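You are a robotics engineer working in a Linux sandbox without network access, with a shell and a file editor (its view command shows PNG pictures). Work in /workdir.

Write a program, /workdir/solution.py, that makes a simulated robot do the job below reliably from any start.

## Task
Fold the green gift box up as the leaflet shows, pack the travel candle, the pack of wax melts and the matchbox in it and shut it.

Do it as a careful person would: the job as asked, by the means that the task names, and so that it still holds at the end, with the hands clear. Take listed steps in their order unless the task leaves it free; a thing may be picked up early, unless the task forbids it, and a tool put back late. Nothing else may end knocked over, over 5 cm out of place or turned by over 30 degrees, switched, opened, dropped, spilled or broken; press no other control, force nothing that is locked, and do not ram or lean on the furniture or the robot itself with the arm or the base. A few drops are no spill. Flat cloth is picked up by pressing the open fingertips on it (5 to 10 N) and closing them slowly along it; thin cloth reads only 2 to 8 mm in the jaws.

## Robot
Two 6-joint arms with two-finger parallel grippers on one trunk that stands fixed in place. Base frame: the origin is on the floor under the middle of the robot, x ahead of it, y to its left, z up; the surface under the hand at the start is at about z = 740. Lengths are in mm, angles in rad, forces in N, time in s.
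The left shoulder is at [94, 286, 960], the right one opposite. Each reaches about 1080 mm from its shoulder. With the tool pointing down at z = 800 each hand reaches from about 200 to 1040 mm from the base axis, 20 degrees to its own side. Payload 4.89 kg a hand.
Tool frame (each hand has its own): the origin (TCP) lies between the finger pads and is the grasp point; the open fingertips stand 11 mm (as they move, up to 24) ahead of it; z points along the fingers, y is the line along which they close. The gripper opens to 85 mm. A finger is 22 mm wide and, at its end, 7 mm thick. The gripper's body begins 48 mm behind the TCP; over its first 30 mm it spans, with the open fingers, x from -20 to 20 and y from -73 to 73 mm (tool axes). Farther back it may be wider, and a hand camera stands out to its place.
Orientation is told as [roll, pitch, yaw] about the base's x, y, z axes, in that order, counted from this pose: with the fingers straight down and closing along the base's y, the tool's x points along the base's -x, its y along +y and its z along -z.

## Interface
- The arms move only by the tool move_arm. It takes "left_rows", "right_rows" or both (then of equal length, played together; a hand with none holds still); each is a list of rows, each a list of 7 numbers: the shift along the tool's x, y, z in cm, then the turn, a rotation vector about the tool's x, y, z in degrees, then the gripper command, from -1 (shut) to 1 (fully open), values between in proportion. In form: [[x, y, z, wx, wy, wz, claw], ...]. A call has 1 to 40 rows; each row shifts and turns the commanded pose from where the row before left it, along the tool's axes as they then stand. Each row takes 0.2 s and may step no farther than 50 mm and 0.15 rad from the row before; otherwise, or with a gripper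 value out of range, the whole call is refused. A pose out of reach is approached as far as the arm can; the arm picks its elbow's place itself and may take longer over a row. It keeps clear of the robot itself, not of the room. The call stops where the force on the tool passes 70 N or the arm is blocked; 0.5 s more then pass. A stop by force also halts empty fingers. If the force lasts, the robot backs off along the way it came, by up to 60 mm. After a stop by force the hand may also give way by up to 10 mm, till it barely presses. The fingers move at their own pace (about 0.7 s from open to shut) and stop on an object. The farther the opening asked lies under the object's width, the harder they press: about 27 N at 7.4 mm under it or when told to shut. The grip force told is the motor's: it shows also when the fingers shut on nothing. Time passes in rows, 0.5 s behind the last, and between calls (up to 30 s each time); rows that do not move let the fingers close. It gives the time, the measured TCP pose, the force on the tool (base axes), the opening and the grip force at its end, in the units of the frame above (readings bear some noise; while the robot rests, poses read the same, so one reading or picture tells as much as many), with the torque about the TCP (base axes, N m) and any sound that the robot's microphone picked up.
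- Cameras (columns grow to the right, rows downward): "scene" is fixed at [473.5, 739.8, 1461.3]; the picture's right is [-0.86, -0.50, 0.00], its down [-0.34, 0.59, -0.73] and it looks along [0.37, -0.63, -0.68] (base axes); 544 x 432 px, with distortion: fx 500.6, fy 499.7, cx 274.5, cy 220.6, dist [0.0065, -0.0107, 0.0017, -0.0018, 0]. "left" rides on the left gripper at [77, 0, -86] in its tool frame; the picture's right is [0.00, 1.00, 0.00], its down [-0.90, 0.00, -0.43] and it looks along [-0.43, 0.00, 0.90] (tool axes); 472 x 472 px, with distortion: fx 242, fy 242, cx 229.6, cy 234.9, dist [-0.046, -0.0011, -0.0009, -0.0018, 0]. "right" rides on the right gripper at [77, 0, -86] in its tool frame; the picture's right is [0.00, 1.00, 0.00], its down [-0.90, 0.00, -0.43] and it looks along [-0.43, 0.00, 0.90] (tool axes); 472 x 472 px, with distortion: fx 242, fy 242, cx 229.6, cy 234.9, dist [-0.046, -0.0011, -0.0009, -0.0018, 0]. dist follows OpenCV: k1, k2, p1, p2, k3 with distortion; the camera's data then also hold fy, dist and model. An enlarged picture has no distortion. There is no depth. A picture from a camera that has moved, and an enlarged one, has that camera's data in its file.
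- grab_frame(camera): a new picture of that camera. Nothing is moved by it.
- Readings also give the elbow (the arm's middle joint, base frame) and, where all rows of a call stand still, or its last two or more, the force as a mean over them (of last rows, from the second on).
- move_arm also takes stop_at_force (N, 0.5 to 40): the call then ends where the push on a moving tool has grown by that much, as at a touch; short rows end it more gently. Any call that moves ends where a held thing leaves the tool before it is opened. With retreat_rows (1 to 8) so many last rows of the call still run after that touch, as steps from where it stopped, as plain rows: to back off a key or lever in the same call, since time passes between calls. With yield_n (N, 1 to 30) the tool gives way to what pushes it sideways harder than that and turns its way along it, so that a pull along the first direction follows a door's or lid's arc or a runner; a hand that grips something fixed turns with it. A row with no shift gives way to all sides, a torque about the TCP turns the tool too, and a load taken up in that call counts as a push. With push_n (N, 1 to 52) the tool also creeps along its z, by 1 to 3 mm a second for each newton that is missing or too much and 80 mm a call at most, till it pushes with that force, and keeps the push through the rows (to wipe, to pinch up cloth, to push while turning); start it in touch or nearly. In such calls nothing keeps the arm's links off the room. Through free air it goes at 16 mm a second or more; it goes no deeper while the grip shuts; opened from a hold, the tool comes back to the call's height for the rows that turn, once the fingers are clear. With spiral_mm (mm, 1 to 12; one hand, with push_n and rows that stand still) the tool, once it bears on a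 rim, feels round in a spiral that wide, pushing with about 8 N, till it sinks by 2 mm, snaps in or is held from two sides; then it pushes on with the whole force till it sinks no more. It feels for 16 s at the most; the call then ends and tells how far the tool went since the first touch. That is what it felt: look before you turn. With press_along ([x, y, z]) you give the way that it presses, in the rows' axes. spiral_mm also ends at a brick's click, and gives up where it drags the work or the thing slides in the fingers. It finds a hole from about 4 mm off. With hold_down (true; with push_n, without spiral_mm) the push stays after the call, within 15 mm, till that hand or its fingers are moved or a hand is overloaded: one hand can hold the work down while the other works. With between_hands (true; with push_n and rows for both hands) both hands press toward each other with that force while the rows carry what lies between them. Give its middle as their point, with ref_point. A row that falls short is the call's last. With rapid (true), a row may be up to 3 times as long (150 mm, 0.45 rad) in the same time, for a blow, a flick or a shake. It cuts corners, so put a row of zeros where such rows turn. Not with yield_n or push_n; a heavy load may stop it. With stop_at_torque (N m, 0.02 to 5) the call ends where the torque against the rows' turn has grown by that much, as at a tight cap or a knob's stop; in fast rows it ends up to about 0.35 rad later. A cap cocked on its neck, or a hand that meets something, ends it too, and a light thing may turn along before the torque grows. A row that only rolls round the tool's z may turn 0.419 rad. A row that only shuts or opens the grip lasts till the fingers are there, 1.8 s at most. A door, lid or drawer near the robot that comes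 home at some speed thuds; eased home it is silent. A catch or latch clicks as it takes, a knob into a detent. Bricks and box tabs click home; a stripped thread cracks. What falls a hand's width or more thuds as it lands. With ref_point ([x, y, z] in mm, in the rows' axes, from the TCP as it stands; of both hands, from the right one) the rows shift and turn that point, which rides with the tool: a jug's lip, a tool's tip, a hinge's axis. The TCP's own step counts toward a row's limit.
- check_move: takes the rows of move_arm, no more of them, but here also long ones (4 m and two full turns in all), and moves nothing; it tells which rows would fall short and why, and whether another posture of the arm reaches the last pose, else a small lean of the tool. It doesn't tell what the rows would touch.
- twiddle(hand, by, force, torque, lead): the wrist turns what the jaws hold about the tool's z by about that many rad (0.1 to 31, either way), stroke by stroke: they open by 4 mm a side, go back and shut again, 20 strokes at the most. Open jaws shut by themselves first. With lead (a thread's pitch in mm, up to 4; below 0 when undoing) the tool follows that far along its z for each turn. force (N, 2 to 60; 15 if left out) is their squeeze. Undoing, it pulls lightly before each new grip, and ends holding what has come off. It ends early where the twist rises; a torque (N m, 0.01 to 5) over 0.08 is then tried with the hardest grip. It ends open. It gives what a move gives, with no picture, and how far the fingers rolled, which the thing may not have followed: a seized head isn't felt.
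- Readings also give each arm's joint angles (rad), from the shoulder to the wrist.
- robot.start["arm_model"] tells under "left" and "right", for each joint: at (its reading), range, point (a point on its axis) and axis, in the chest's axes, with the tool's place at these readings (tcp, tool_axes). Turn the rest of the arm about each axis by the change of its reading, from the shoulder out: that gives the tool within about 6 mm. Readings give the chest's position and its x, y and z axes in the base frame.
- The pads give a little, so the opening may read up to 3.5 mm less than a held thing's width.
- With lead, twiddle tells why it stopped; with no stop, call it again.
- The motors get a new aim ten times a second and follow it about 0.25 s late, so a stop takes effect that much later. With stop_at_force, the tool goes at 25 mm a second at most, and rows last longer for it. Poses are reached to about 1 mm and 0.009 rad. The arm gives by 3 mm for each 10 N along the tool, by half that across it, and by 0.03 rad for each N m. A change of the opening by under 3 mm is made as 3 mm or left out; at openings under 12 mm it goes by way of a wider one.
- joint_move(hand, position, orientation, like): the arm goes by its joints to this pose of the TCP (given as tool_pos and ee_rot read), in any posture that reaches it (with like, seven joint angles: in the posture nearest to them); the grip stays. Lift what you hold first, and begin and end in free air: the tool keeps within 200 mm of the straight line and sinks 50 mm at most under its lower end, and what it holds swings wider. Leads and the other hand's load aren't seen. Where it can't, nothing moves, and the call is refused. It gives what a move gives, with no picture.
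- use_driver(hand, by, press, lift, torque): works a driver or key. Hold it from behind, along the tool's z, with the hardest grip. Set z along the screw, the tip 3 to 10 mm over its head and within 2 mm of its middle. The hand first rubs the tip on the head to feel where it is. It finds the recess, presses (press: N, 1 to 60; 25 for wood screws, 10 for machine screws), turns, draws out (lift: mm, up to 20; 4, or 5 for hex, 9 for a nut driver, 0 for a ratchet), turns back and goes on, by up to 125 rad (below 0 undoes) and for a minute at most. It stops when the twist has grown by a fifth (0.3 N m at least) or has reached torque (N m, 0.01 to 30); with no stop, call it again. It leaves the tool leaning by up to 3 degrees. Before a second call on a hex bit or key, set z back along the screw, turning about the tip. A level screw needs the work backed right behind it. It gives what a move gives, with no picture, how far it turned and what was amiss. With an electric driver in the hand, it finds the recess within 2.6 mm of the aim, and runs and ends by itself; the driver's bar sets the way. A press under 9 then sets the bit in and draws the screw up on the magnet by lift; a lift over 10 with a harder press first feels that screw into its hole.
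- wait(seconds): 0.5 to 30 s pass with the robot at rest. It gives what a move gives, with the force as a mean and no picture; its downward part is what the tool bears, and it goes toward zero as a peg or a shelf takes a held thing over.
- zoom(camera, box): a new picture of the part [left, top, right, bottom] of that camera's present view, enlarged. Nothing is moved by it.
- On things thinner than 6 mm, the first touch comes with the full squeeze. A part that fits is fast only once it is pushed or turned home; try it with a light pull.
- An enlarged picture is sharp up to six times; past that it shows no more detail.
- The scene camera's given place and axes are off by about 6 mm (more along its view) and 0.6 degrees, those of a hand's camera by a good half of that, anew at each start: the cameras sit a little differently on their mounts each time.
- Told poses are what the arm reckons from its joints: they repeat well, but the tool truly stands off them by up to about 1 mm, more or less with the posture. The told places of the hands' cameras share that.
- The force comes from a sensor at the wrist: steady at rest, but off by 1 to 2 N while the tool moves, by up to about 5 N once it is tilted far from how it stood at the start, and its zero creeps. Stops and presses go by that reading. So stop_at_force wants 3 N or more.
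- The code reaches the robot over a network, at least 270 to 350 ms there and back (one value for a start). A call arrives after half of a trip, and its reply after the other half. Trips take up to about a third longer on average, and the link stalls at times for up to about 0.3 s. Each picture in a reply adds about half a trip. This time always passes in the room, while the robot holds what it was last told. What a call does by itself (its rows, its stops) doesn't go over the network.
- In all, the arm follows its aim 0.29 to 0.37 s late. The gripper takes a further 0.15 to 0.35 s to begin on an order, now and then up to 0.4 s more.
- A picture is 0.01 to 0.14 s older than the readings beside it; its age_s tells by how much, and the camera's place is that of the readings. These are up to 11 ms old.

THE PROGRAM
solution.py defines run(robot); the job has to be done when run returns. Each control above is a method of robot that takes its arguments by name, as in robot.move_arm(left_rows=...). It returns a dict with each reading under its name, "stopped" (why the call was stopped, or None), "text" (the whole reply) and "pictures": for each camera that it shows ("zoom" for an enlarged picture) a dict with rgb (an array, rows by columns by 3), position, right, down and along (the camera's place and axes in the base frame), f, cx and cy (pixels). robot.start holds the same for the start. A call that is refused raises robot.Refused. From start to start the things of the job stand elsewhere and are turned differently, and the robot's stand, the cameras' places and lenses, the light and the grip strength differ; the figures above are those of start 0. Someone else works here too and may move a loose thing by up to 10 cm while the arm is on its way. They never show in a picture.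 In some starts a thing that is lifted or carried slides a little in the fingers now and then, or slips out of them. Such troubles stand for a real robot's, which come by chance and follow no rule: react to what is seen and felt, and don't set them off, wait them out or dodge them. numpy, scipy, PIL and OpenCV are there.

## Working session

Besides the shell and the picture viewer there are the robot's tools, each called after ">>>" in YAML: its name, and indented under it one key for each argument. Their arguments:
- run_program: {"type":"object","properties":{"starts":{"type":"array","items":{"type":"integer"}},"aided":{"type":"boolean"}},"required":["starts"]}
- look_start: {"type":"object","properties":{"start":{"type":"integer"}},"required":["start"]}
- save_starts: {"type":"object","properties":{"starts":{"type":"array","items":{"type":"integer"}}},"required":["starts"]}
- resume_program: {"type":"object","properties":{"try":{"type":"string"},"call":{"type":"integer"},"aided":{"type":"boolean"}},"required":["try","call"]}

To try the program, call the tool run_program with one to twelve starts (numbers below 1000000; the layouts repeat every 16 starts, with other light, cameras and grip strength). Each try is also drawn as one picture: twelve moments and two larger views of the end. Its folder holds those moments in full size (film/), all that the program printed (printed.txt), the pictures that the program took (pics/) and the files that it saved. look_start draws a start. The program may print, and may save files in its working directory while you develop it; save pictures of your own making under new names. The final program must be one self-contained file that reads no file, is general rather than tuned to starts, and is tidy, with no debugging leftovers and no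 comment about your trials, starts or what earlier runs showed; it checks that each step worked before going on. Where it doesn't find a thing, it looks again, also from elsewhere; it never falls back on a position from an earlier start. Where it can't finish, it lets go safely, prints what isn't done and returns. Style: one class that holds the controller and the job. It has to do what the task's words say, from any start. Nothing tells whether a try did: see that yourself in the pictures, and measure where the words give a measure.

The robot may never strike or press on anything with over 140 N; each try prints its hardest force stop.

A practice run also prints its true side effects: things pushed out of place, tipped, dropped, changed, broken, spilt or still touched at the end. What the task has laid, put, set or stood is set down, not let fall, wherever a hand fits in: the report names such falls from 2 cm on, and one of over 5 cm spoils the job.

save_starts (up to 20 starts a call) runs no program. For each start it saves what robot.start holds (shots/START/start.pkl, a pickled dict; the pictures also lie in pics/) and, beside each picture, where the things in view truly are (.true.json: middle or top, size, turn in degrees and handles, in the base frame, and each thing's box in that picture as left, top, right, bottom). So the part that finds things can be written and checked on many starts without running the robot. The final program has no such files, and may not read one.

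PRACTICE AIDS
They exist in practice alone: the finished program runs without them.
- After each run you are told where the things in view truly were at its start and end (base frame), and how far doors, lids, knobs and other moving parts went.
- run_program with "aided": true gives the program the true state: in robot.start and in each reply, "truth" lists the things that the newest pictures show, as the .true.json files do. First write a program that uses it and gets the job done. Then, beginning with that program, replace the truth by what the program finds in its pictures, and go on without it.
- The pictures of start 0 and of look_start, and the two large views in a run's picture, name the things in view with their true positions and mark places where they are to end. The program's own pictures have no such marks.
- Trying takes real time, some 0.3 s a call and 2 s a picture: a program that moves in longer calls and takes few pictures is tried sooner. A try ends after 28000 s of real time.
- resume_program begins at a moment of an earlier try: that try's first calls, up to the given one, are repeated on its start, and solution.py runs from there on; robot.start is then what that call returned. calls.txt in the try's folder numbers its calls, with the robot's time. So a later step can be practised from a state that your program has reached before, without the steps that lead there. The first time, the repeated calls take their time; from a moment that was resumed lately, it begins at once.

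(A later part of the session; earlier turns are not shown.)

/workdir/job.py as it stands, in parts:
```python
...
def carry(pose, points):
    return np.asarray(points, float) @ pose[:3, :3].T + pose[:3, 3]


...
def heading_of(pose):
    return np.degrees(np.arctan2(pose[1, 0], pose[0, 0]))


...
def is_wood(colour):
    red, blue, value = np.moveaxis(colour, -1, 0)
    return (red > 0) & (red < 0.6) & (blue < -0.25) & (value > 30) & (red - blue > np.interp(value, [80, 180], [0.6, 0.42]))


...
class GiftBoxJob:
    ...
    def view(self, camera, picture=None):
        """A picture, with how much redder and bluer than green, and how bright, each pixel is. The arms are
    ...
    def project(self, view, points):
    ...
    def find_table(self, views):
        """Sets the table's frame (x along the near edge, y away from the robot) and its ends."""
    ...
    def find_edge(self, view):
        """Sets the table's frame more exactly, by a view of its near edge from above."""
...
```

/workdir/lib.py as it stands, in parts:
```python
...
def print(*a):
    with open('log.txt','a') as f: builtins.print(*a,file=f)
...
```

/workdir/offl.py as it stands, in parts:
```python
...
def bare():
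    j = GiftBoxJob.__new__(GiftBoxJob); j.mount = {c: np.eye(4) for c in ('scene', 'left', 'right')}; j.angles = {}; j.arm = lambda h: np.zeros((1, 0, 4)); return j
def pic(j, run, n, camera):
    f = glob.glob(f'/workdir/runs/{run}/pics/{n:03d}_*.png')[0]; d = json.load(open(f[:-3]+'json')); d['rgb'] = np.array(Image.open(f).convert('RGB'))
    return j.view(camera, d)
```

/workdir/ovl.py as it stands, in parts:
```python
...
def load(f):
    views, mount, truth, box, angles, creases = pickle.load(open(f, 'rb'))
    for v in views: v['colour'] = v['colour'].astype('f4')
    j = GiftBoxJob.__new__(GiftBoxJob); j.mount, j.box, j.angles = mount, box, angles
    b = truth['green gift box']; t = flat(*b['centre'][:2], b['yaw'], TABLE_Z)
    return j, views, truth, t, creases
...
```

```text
truly, at the end (base frame, mm): green gift box middle [697.0, 212.0, 741.0], turned -90.0 degrees; travel candle middle [712.0, 164.0, 755.0], turned 88.0 degrees; green gift box inside top [701.0, 212.0, 742.0], turned -90.0 degrees; pack of wax melts middle [704.0, 263.0, 751.0], turned 176.0 degrees; green gift box right wall top middle [697.0, 123.0, 801.0], turned to 88.7 degrees (shut 90.0, open 0.0); green gift box right front ear middle [667.0, 124.0, 770.0], turned to 89.9 degrees (shut 90.0, open 0.0); green gift box right outer wall middle [697.0, 121.0, 771.0], turned to 89.6 degrees (shut 90.0, open 0.0); green gift box right lid wing middle [697.0, 130.0, 777.0], turned to 90.6 degrees (shut 90.0, open 0.0); green gift box right inner wall middle [697.0, 126.0, 772.0], turned to 91.6 degrees (shut 90.0, open 0.0); green gift box right back ear middle [727.0, 124.0, 769.0], turned to 89.9 degrees (shut 90.0, open 0.0); green gift box lid middle [697.0, 212.0, 799.0], turned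 to 91.0 degrees (shut 90.0, open 0.0); green gift box front wall middle [643.0, 212.0, 771.0], turned to 89.3 degrees (shut 90.0, open 0.0); green gift box tuck flap middle [645.0, 212.0, 770.0], turned to 88.6 degrees (shut 90.0, open 0.0); green gift box back wall middle [750.0, 212.0, 771.0], turned to 91.1 degrees (shut 90.0, open 0.0); green gift box left wall top middle [697.0, 301.0, 801.0], turned to 88.8 degrees (shut 90.0, open 0.0); green gift box left back ear middle [727.0, 301.0, 769.0], turned to 89.5 degrees (shut 90.0, open 0.0)
truly, parts that move: green gift box left front ear turns from 90 (shut) to 0 (open) degrees: -0 at the start, -1.3 to 155 on the way, 89.5 at the end; green gift box front wall turns from 90 (shut) to 0 (open) degrees: 0 at the start, -16 to 141.7 on the way, 89.3 at the end; green gift box left outer wall turns from 90 (shut) to 0 (open) degrees: -0 at the start, -0.4 to 90.4 on the way, 89.6 at the end; green gift box left wall top turns from 90 (shut) to 0 (open) degrees: 0 at the start, 0 to 101.9 on the way, 88.8 at the end; green gift box left inner wall turns from 90 (shut) to 0 (open) degrees: 0 at the start, 0 to 98.7 on the way, 91.3 at the end; green gift box right inner wall turns from 90 (shut) to 0 (open) degrees: 0 at the start, 0 to 101.1 on the way, 91.6 at the end; green gift box right wall top turns from 90 (shut) to 0 (open) degrees: 0 at the start, 0 to 102.5 on the way, 88.7 at the end; green gift box right front ear turns from 90 (shut) to 0 (open) degrees: -0 at the start, -4.5 to 155.4 on the way, 89.9 at the end
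The box is folded, packed and shut.

start 696: the program ran to its end; ended at 953 s after 329 calls; force stops 0; side effects: none; picture: runs/083_start696/film.png
truly, at the start (base frame, mm): green gift box middle [754.0, 198.0, 741.0], turned -150.0 degrees; travel candle middle [1022.0, 209.0, 753.0], turned -24.0 degrees; green gift box inside top [756.0, 195.0, 742.0], turned -150.0 degrees; pack of wax melts middle [800.0, -167.0, 749.0], turned -13.0 degrees; matchbox middle [623.0, -9.0, 748.0], turned 17.0 degrees; green gift box right lid wing middle [747.0, 1.0, 741.0], turned to 0.0 degrees (shut 90.0, open 0.0); pillar candle middle [813.0, -417.0, 795.0], turned 135.0 degrees; green gift box front wall middle [712.0, 270.0, 741.0], turned to 0.0 degrees (shut 90.0, open 0.0); green gift box left front ear middle [809.0, 325.0, 741.0], turned to -0.0 degrees (shut 90.0, open 0.0); green gift box right back ear middle [698.0, 71.0, 741.0], turned to 0.0 degrees (shut 90.0, open 0.0); green gift box right front ear middle [616.0, 213.0, 741.0], turned to -0.0 degrees (shut 90.0, open 0.0); green gift box tuck flap middle [877.0, -14.0, 741.0], turned to -0.0 degrees (shut 90.0, open 0.0); green gift box left outer wall middle [858.0, 259.0, 741.0], turned to -0.0 degrees (shut 90.0, open 0.0); green gift box right inner wall middle [594.0, 105.0, 741.0], turned to 0.0 degrees (shut 90.0, open 0.0); green gift box left wall top middle [886.0, 275.0, 741.0], turned to 0.0 degrees (shut 90.0, open 0.0); green gift box lid middle [837.0, 55.0, 741.0], turned to -0.0 degrees (shut 90.0, open 0.0)
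truly, at the end (base frame, mm): green gift box middle [683.0, 131.0, 741.0], turned -104.0 degrees; green gift box inside top [687.0, 130.0, 742.0], turned -104.0 degrees; matchbox middle [669.0, 139.0, 750.0], turned -14.0 degrees; green gift box right wall top middle [661.0, 45.0, 801.0], turned to 88.6 degrees (shut 90.0, open 0.0); green gift box right front ear middle [631.0, 53.0, 770.0], turned to 90.0 degrees (shut 90.0, open 0.0); green gift box right outer wall middle [660.0, 43.0, 771.0], turned to 89.6 degrees (shut 90.0, open 0.0); green gift box right lid wing middle [662.0, 51.0, 777.0], turned to 90.9 degrees (shut 90.0, open 0.0); green gift box right inner wall middle [661.0, 47.0, 772.0], turned to 91.6 degrees (shut 90.0, open 0.0); green gift box right back ear middle [689.0, 38.0, 769.0], turned to 90.0 degrees (shut 90.0, open 0.0); green gift box lid middle [683.0, 131.0, 799.0], turned to 91.0 degrees (shut 90.0, open 0.0); green gift box front wall middle [630.0, 144.0, 771.0], turned to 89.3 degrees (shut 90.0, open 0.0); green gift box tuck flap middle [632.0, 144.0, 770.0], turned to 88.6 degrees (shut 90.0, open 0.0); green gift box back wall middle [734.0, 118.0, 771.0], turned to 91.1 degrees (shut 90.0, open 0.0); green gift box left wall top middle [705.0, 217.0, 801.0], turned to 89.1 degrees (shut 90.0, open 0.0); green gift box left back ear middle [733.0, 209.0, 769.0], turned to 89.5 degrees (shut 90.0, open 0.0); green gift box left outer wall middle [705.0, 219.0, 771.0], turned to 89.6 degrees (shut 90.0, open 0.0)
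truly, parts that move: green gift box right lid wing turns from 90 (shut) to 0 (open) degrees: 0 at the start, -1.5 to 153.7 on the way, 90.9 at the end; green gift box front wall turns from 90 (shut) to 0 (open) degrees: 0 at the start, -15.8 to 140.9 on the way, 89.3 at the end; green gift box left front ear turns from 90 (shut) to 0 (open) degrees: -0 at the start, -1.3 to 155.9 on the way, 89.5 at the end; green gift box right back ear turns from 90 (shut) to 0 (open) degrees: 0 at the start, -0.1 to 162.6 on the way, 90 at the end; green gift box right front ear turns from 90 (shut) to 0 (open) degrees: -0 at the start, -3.7 to 157.1 on the way, 90 at the end; green gift box tuck flap turns from 90 (shut) to 0 (open) degrees: -0 at the start, -0.1 to 119.5 on the way, 88.6 at the end; green gift box left outer wall turns from 90 (shut) to 0 (open) degrees: -0 at the start, -1.1 to 90.4 on the way, 89.6 at the end; green gift box right inner wall turns from 90 (shut) to 0 (open) degrees: 0 at the start, 0 to 95.8 on the way, 91.6 at the end
The box is folded, packed and shut.

start 702: the program ran to its end; ended at 1023 s after 351 calls; force stops 0; side effects: none; picture: runs/083_start702/film.png
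truly, at the start (base frame, mm): green gift box middle [760.0, -353.0, 741.0], turned -86.0 degrees; travel candle middle [986.0, -86.0, 753.0], turned -27.0 degrees; green gift box inside top [764.0, -353.0, 742.0], turned -86.0 degrees; pack of wax melts middle [638.0, -646.0, 749.0], turned -127.0 degrees; matchbox middle [565.0, -361.0, 748.0], turned 120.0 degrees; green gift box left inner wall middle [747.0, -168.0, 741.0], turned to 0.0 degrees (shut 90.0, open 0.0); green gift box left wall top middle [749.0, -200.0, 741.0], turned to 0.0 degrees (shut 90.0, open 0.0); green gift box left front ear middle [670.0, -247.0, 741.0], turned to -0.0 degrees (shut 90.0, open 0.0); green gift box left outer wall middle [751.0, -232.0, 741.0], turned to -0.0 degrees (shut 90.0, open 0.0); green gift box right front ear middle [686.0, -470.0, 741.0], turned to -0.0 degrees (shut 90.0, open 0.0); green gift box left back ear middle [833.0, -236.0, 741.0], turned to 0.0 degrees (shut 90.0, open 0.0); green gift box front wall middle [677.0, -359.0, 741.0], turned to 0.0 degrees (shut 90.0, open 0.0); green gift box right inner wall middle [773.0, -538.0, 741.0], turned to 0.0 degrees (shut 90.0, open 0.0); green gift box right wall top middle [770.0, -506.0, 741.0], turned to 0.0 degrees (shut 90.0, open 0.0); green gift box left lid wing middle [919.0, -237.0, 741.0], turned to 0.0 degrees (shut 90.0, open 0.0); green gift box right outer wall middle [768.0, -474.0, 741.0], turned to -0.0 degrees (shut 90.0, open 0.0)
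truly, at the end (base frame, mm): green gift box middle [570.0, -405.0, 741.0], turned -100.0 degrees; travel candle middle [577.0, -453.0, 755.0], turned -42.0 degrees; matchbox middle [556.0, -398.0, 750.0], turned 171.0 degrees; green gift box left wall top middle [585.0, -317.0, 801.0], turned to 88.7 degrees (shut 90.0, open 0.0); green gift box left outer wall middle [585.0, -315.0, 771.0], turned to 89.6 degrees (shut 90.0, open 0.0); green gift box left lid wing middle [583.0, -324.0, 777.0], turned to 92.7 degrees (shut 90.0, open 0.0); green gift box left inner wall middle [585.0, -320.0, 772.0], turned to 91.6 degrees (shut 90.0, open 0.0); green gift box left front ear middle [555.0, -312.0, 770.0], turned to 89.8 degrees (shut 90.0, open 0.0); green gift box left back ear middle [614.0, -323.0, 769.0], turned to 89.9 degrees (shut 90.0, open 0.0); green gift box lid middle [570.0, -405.0, 799.0], turned to 91.0 degrees (shut 90.0, open 0.0); green gift box front wall middle [517.0, -395.0, 771.0], turned to 89.3 degrees (shut 90.0, open 0.0); green gift box tuck flap middle [519.0, -396.0, 770.0], turned to 88.6 degrees (shut 90.0, open 0.0); green gift box back wall middle [622.0, -414.0, 771.0], turned to 91.1 degrees (shut 90.0, open 0.0); green gift box right wall top middle [555.0, -492.0, 801.0], turned to 88.6 degrees (shut 90.0, open 0.0); green gift box right lid wing middle [556.0, -485.0, 777.0], turned to 92.5 degrees (shut 90.0, open 0.0); green gift box right inner wall middle [555.0, -490.0, 772.0], turned to 91.3 degrees (shut 90.0, open 0.0)
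truly, parts that move: green gift box left inner wall turns from 90 (shut) to 0 (open) degrees: 0 at the start, 0 to 106.3 on the way, 91.6 at the end; green gift box left wall top turns from 90 (shut) to 0 (open) degrees: 0 at the start, 0 to 101.1 on the way, 88.7 at the end; green gift box left front ear turns from 90 (shut) to 0 (open) degrees: -0 at the start, -1.3 to 154.2 on the way, 89.8 at the end; green gift box left outer wall turns from 90 (shut) to 0 (open) degrees: -0 at the start, -0 to 90.4 on the way, 89.6 at the end; green gift box right front ear turns from 90 (shut) to 0 (open) degrees: -0 at the start, -3.6 to 155.9 on the way, 89.5 at the end; green gift box left back ear turns from 90 (shut) to 0 (open) degrees: 0 at the start, 0 to 161.9 on the way, 89.9 at the end; green gift box front wall turns from 90 (shut) to 0 (open) degrees: 0 at the start, -15.5 to 140.9 on the way, 89.3 at the end; green gift box right inner wall turns from 90 (shut) to 0 (open) degrees: 0 at the start, 0 to 106.5 on the way, 91.3 at the end
The box is folded, packed and shut.

start 717: the program ran to its end; ended at 1039 s after 347 calls; force stops 0; side effects: none; picture: runs/083_start717/film.png
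truly, at the start (base frame, mm): green gift box middle [639.0, -489.0, 741.0], turned -83.0 degrees; travel candle middle [901.0, -233.0, 753.0], turned 76.0 degrees; green gift box inside top [643.0, -489.0, 742.0], turned -83.0 degrees; pack of wax melts middle [407.0, -792.0, 749.0], turned -95.0 degrees; matchbox middle [459.0, -533.0, 748.0], turned 36.0 degrees; green gift box right front ear middle [570.0, -610.0, 741.0], turned to -0.0 degrees (shut 90.0, open 0.0); green gift box front wall middle [556.0, -499.0, 741.0], turned to 0.0 degrees (shut 90.0, open 0.0); green gift box left inner wall middle [617.0, -306.0, 741.0], turned to 0.0 degrees (shut 90.0, open 0.0); green gift box right outer wall middle [653.0, -610.0, 741.0], turned to -0.0 degrees (shut 90.0, open 0.0); green gift box left wall top middle [621.0, -337.0, 741.0], turned to 0.0 degrees (shut 90.0, open 0.0); green gift box right wall top middle [657.0, -642.0, 741.0], turned to 0.0 degrees (shut 90.0, open 0.0); green gift box left front ear middle [544.0, -388.0, 741.0], turned to -0.0 degrees (shut 90.0, open 0.0); green gift box right inner wall middle [660.0, -673.0, 741.0], turned to 0.0 degrees (shut 90.0, open 0.0); green gift box left outer wall middle [625.0, -369.0, 741.0], turned to -0.0 degrees (shut 90.0, open 0.0); green gift box left back ear middle [707.0, -369.0, 741.0], turned to 0.0 degrees (shut 90.0, open 0.0); green gift box right back ear middle [733.0, -591.0, 741.0], turned to 0.0 degrees (shut 90.0, open 0.0)
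truly, at the end (base frame, mm): green gift box middle [595.0, -370.0, 741.0], turned -101.0 degrees; travel candle middle [602.0, -419.0, 755.0], turned -117.0 degrees; green gift box inside top [599.0, -371.0, 742.0], turned -101.0 degrees; green gift box left wall top middle [612.0, -283.0, 801.0], turned to 88.6 degrees (shut 90.0, open 0.0); green gift box left outer wall middle [613.0, -281.0, 771.0], turned to 89.6 degrees (shut 90.0, open 0.0); green gift box left front ear middle [583.0, -278.0, 770.0], turned to 89.9 degrees (shut 90.0, open 0.0); green gift box left lid wing middle [611.0, -290.0, 777.0], turned to 92.0 degrees (shut 90.0, open 0.0); green gift box left inner wall middle [612.0, -286.0, 772.0], turned to 91.7 degrees (shut 90.0, open 0.0); green gift box left back ear middle [641.0, -289.0, 769.0], turned to 89.9 degrees (shut 90.0, open 0.0); green gift box lid middle [595.0, -370.0, 799.0], turned to 90.9 degrees (shut 90.0, open 0.0); green gift box front wall middle [542.0, -360.0, 771.0], turned to 89.3 degrees (shut 90.0, open 0.0); green gift box tuck flap middle [544.0, -360.0, 770.0], turned to 88.7 degrees (shut 90.0, open 0.0); green gift box back wall middle [647.0, -381.0, 771.0], turned to 91.1 degrees (shut 90.0, open 0.0); green gift box right wall top middle [578.0, -458.0, 801.0], turned to 88.8 degrees (shut 90.0, open 0.0); green gift box right lid wing middle [579.0, -451.0, 777.0], turned to 92.0 degrees (shut 90.0, open 0.0); green gift box right inner wall middle [579.0, -455.0, 772.0], turned to 91.2 degrees (shut 90.0, open 0.0)
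truly, parts that move: green gift box right front ear turns from 90 (shut) to 0 (open) degrees: -0 at the start, -4.1 to 154.1 on the way, 89.5 at the end; green gift box front wall turns from 90 (shut) to 0 (open) degrees: 0 at the start, -16.8 to 141.4 on the way, 89.3 at the end; green gift box left inner wall turns from 90 (shut) to 0 (open) degrees: 0 at the start, 0 to 97.7 on the way, 91.7 at the end; green gift box right outer wall turns from 90 (shut) to 0 (open) degrees: -0 at the start, -0.3 to 90.4 on the way, 89.6 at the end; green gift box left wall top turns from 90 (shut) to 0 (open) degrees: 0 at the start, 0 to 97.2 on the way, 88.6 at the end; green gift box right wall top turns from 90 (shut) to 0 (open) degrees: 0 at the start, 0 to 102.5 on the way, 88.8 at the end; green gift box left front ear turns from 90 (shut) to 0 (open) degrees: -0 at the start, -1.3 to 155.2 on the way, 89.9 at the end; green gift box right inner wall turns from 90 (shut) to 0 (open) degrees: 0 at the start, 0 to 106.9 on the way, 91.2 at the end
The box is folded, packed and shut.
```

```bash
cd /workdir && cat runs/083_start683/calls.txt | tr '\n' ';' && ls runs/083_start683/pics/*.png | xargs -n1 basename | tr '\n' ' '; cat pick.py
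```

```text
1 2.5 s move_arm;2 2.8 s zoom;3 6.4 s move_arm;4 6.7 s zoom;5 7.3 s grab_frame;6 12.1 s move_arm;7 12.4 s zoom;8 43.0 s grab_frame;9 47.4 s move_arm;10 47.8 s zoom;11 49.8 s move_arm;12 52.0 s move_arm;13 54.1 s move_arm;14 55.9 s move_arm;15 57.9 s move_arm;16 59.3 s move_arm;17 60.8 s move_arm;18 61.2 s zoom;19 63.2 s move_arm;20 65.6 s move_arm;21 68.3 s move_arm;22 70.0 s move_arm;23 73.2 s move_arm;24 75.9 s move_arm;25 78.6 s move_arm;26 80.8 s move_arm;27 82.2 s move_arm;28 85.3 s move_arm;29 87.6 s move_arm;30 89.7 s move_arm;31 94.3 s move_arm;32 95.7 s move_arm;33 98.5 s move_arm;34 99.7 s move_arm;35 100.1 s zoom;36 100.6 s zoom;37 104.2 s move_arm;38 105.6 s move_arm;39 107.7 s move_arm;40 112.3 s move_arm;41 113.8 s move_arm;42 133.9 s zoom;43 147.3 s move_arm;44 148.6 s move_arm;45 148.9 s zoom;46 152.2 s move_arm;47 152.6 s zoom;48 157.8 s move_arm;49 158.2 s zoom;50 165.5 s move_arm;51 165.8 s zoom;52 170.2 s move_arm;53 170.5 s zoom;54 175.5 s move_arm;55 178.9 s move_arm;56 179.3 s zoom;57 179.9 s zoom;58 185.0 s move_arm;59 186.3 s move_arm;60 188.3 s move_arm;61 193.0 s move_arm;62 193.3 s zoom;63 193.9 s zoom;64 199.2 s move_arm;65 199.6 s zoom;66 200.1 s zoom;67 207.0 s move_arm;68 207.3 s zoom;69 207.9 s zoom;70 213.4 s move_arm;71 213.7 s zoom;72 214.3 s zoom;73 217.0 s move_arm;74 218.6 s move_arm;75 221.7 s move_arm;000_left.png 000_right.png 000_scene.png 002_zoom.png 005_zoom.png 006_scene.png 008_zoom.png 010_scene.png 012_zoom.png 022_zoom.png 046_zoom.png 047_zoom.png 055_zoom.png 060_zoom.png 062_zoom.png 065_zoom.png 067_zoom.png 070_zoom.png 073_zoom.png 075_zoom.png 081_zoom.png 082_zoom.png 084_zoom.png 085_zoom.png 088_zoom.png 089_zoom.png 091_zoom.png 092_zoom.png """pick.py RUN n1 n2 ..: sheet of these pictures -> /tmp/a.png"""
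import sys,glob,os
from PIL import Image, ImageDraw
d=glob.glob(f'runs/{sys.argv[1]}*')[0]; z=[glob.glob(f'{d}/pics/{int(n):03d}_*.png')[0] if n.isdigit() else glob.glob(f'{d}/film/{n[1:]}_*.png')[0] for n in sys.argv[2:]]
S=400; W=min(3,len(z)); im=Image.new('RGB',(S*W,S*((len(z)+W-1)//W)))
for i,f in enumerate(z):
    p=Image.open(f).convert('RGB').resize((S,S)).point(lambda v:int(255*(v/255)**0.7)); ImageDraw.Draw(p).text((3,3),os.path.basename(f)[:6],fill=(255,255,0)); im.paste(p,(S*(i%W),S*(i//W)))
im.save('/tmp/a.png')
```

View /workdir/runs/083_start683/film.png

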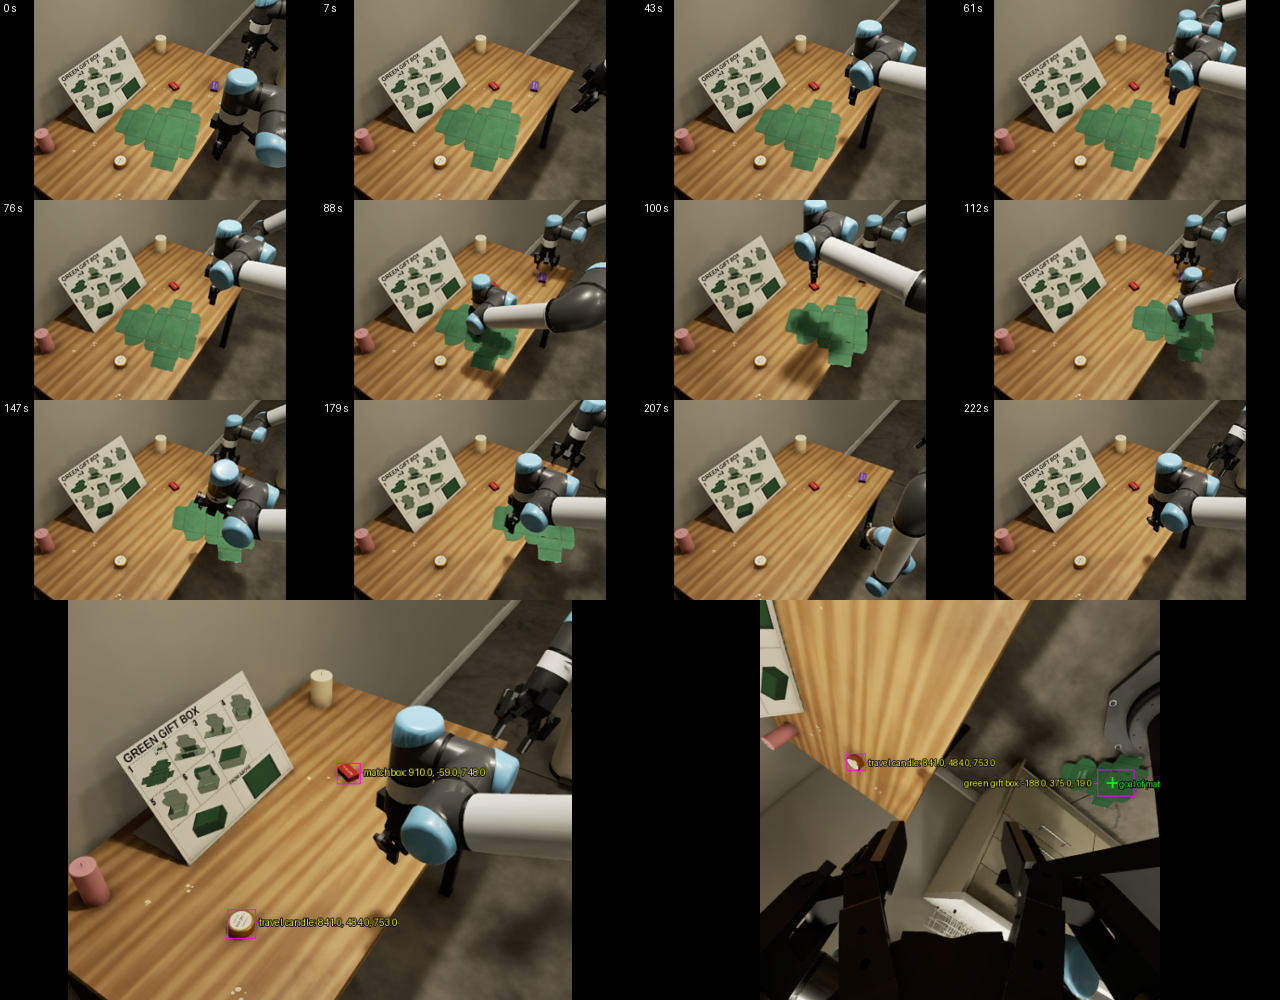

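```bash
cd /workdir && python3 pick.py 083_start683 2 5 8 46 47 55 60 81 82; cat offl.py
```

```text
"""offline views from a run's pics folder"""
import sys, glob, json
from PIL import Image
from job import *
np.set_printoptions(precision=1, suppress=True, linewidth=200)
def bare():
    j = GiftBoxJob.__new__(GiftBoxJob); j.mount = {c: np.eye(4) for c in ('scene', 'left', 'right')}; j.angles = {}; j.arm = lambda h: np.zeros((1, 0, 4)); return j
def pic(j, run, n, camera):
    f = glob.glob(f'/workdir/runs/{run}/pics/{n:03d}_*.png')[0]; d = json.load(open(f[:-3]+'json')); d['rgb'] = np.array(Image.open(f).convert('RGB'))
    return j.view(camera, d)
```

View /tmp/a.png

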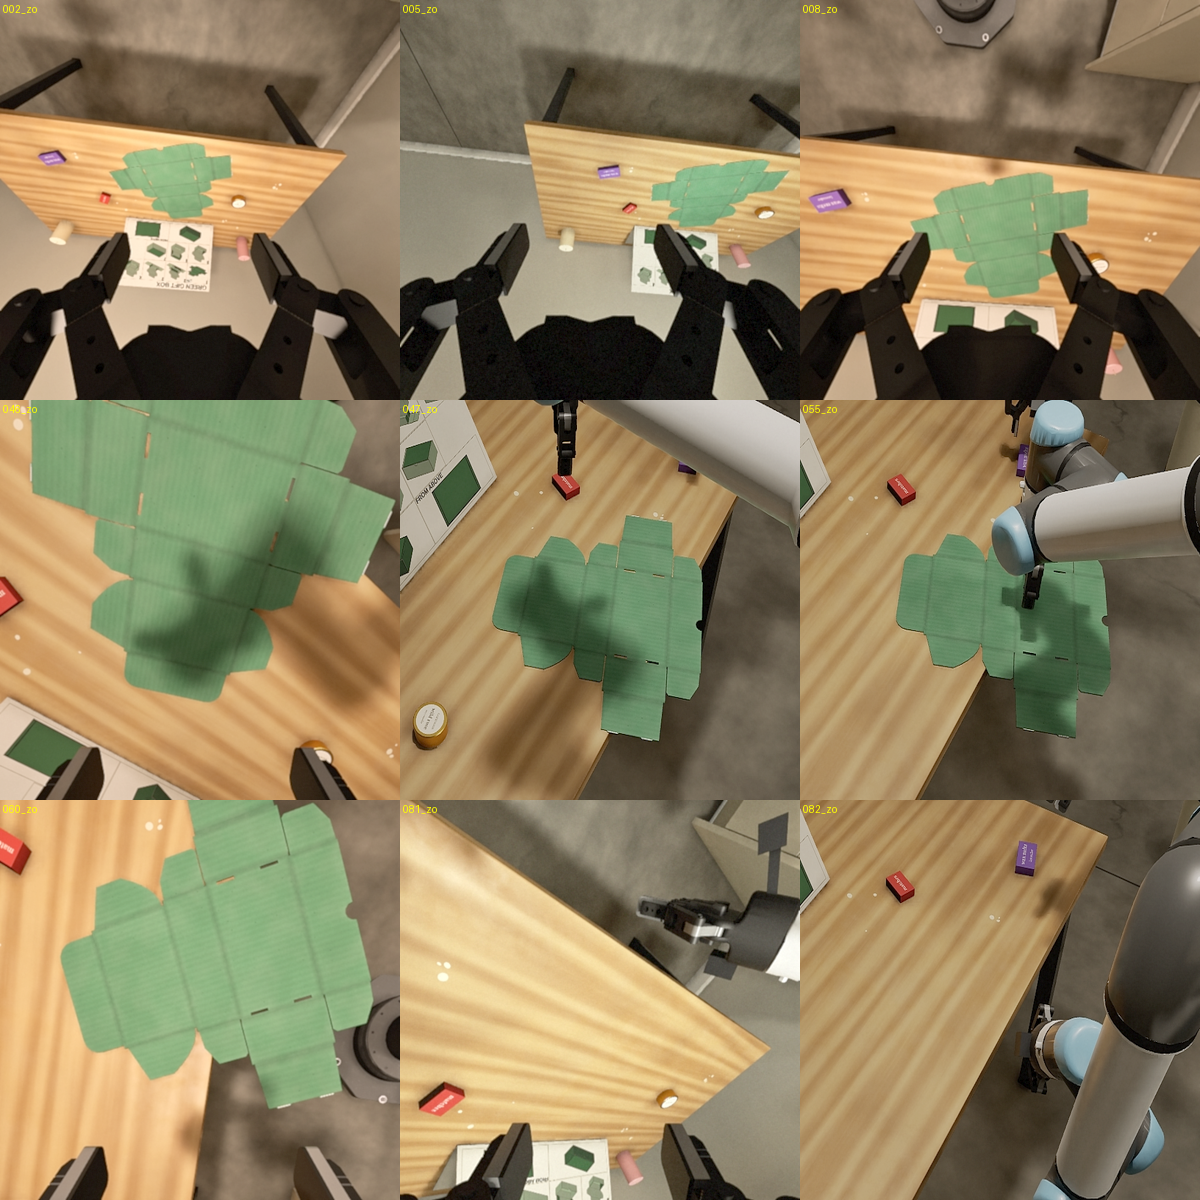

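```bash
cd /workdir && cat > tab683.py <<'EOF'
from offl import *
run='083_start683'
j=bare(); V=[pic(j,run,0,c) if False else None for c in ()]
def start(j,run,c):
    f=f'/workdir/runs/{run}/pics/000_{c}.png'; d=json.load(open(f[:-3]+'json')); d['rgb']=np.array(Image.open(f).convert('RGB')); return j.view(c,d)
V=[start(j,run,c) for c in ('scene','left','right')]
W=lambda: print('heading %.1f d %.0f'%(heading_of(j.table), j.table[:2,3]@j.table[:2,1]), j.table[:2,3], j.ends)
print(j.find_table(V)); W()
V+=[pic(j,run,2,'left'),pic(j,run,5,'right'),pic(j,run,6,'scene')]
print(j.find_table(V)); W()
e=pic(j,run,8,'left'); t=j.table.copy()
print(j.find_edge(e)); W()
ims=[]
for v in (V[1],V[3],V[4],e):
    r=v['rgb'].copy(); m=is_wood(v['colour']); r[m]=(r[m]*.5+(0,0,127)).astype('u1')
    for T,c in ((t,(255,0,0)),(j.table,(255,255,0))):
        p=j.project(v,carry(T,[(x,0,0) for x in np.linspace(*j.ends,30)]))
        for q in p: cv2.circle(r,tuple(np.int32(q)),2,c,-1)
    ims.append(cv2.resize(r,(480,480)))
Image.fromarray(np.vstack([np.hstack(ims[:2]),np.hstack(ims[2:])])).save('/tmp/a.png')
EOF
python3 tab683.py
```

```text
FalseTraceback (most recent call last):
  File "/workdir/tab683.py", line 8, in <module>
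    print(j.find_table(V)); W()
                            ~^^
  File "/workdir/tab683.py", line 7, in <lambda>
    W=lambda: print('heading %.1f d %.0f'%(heading_of(j.table), j.table[:2,3]@j.table[:2,1]), j.table[:2,3], j.ends)
                                                      ^^^^^^^
AttributeError: 'GiftBoxJob' object has no attribute 'table'. Did you mean: 'take'?
```

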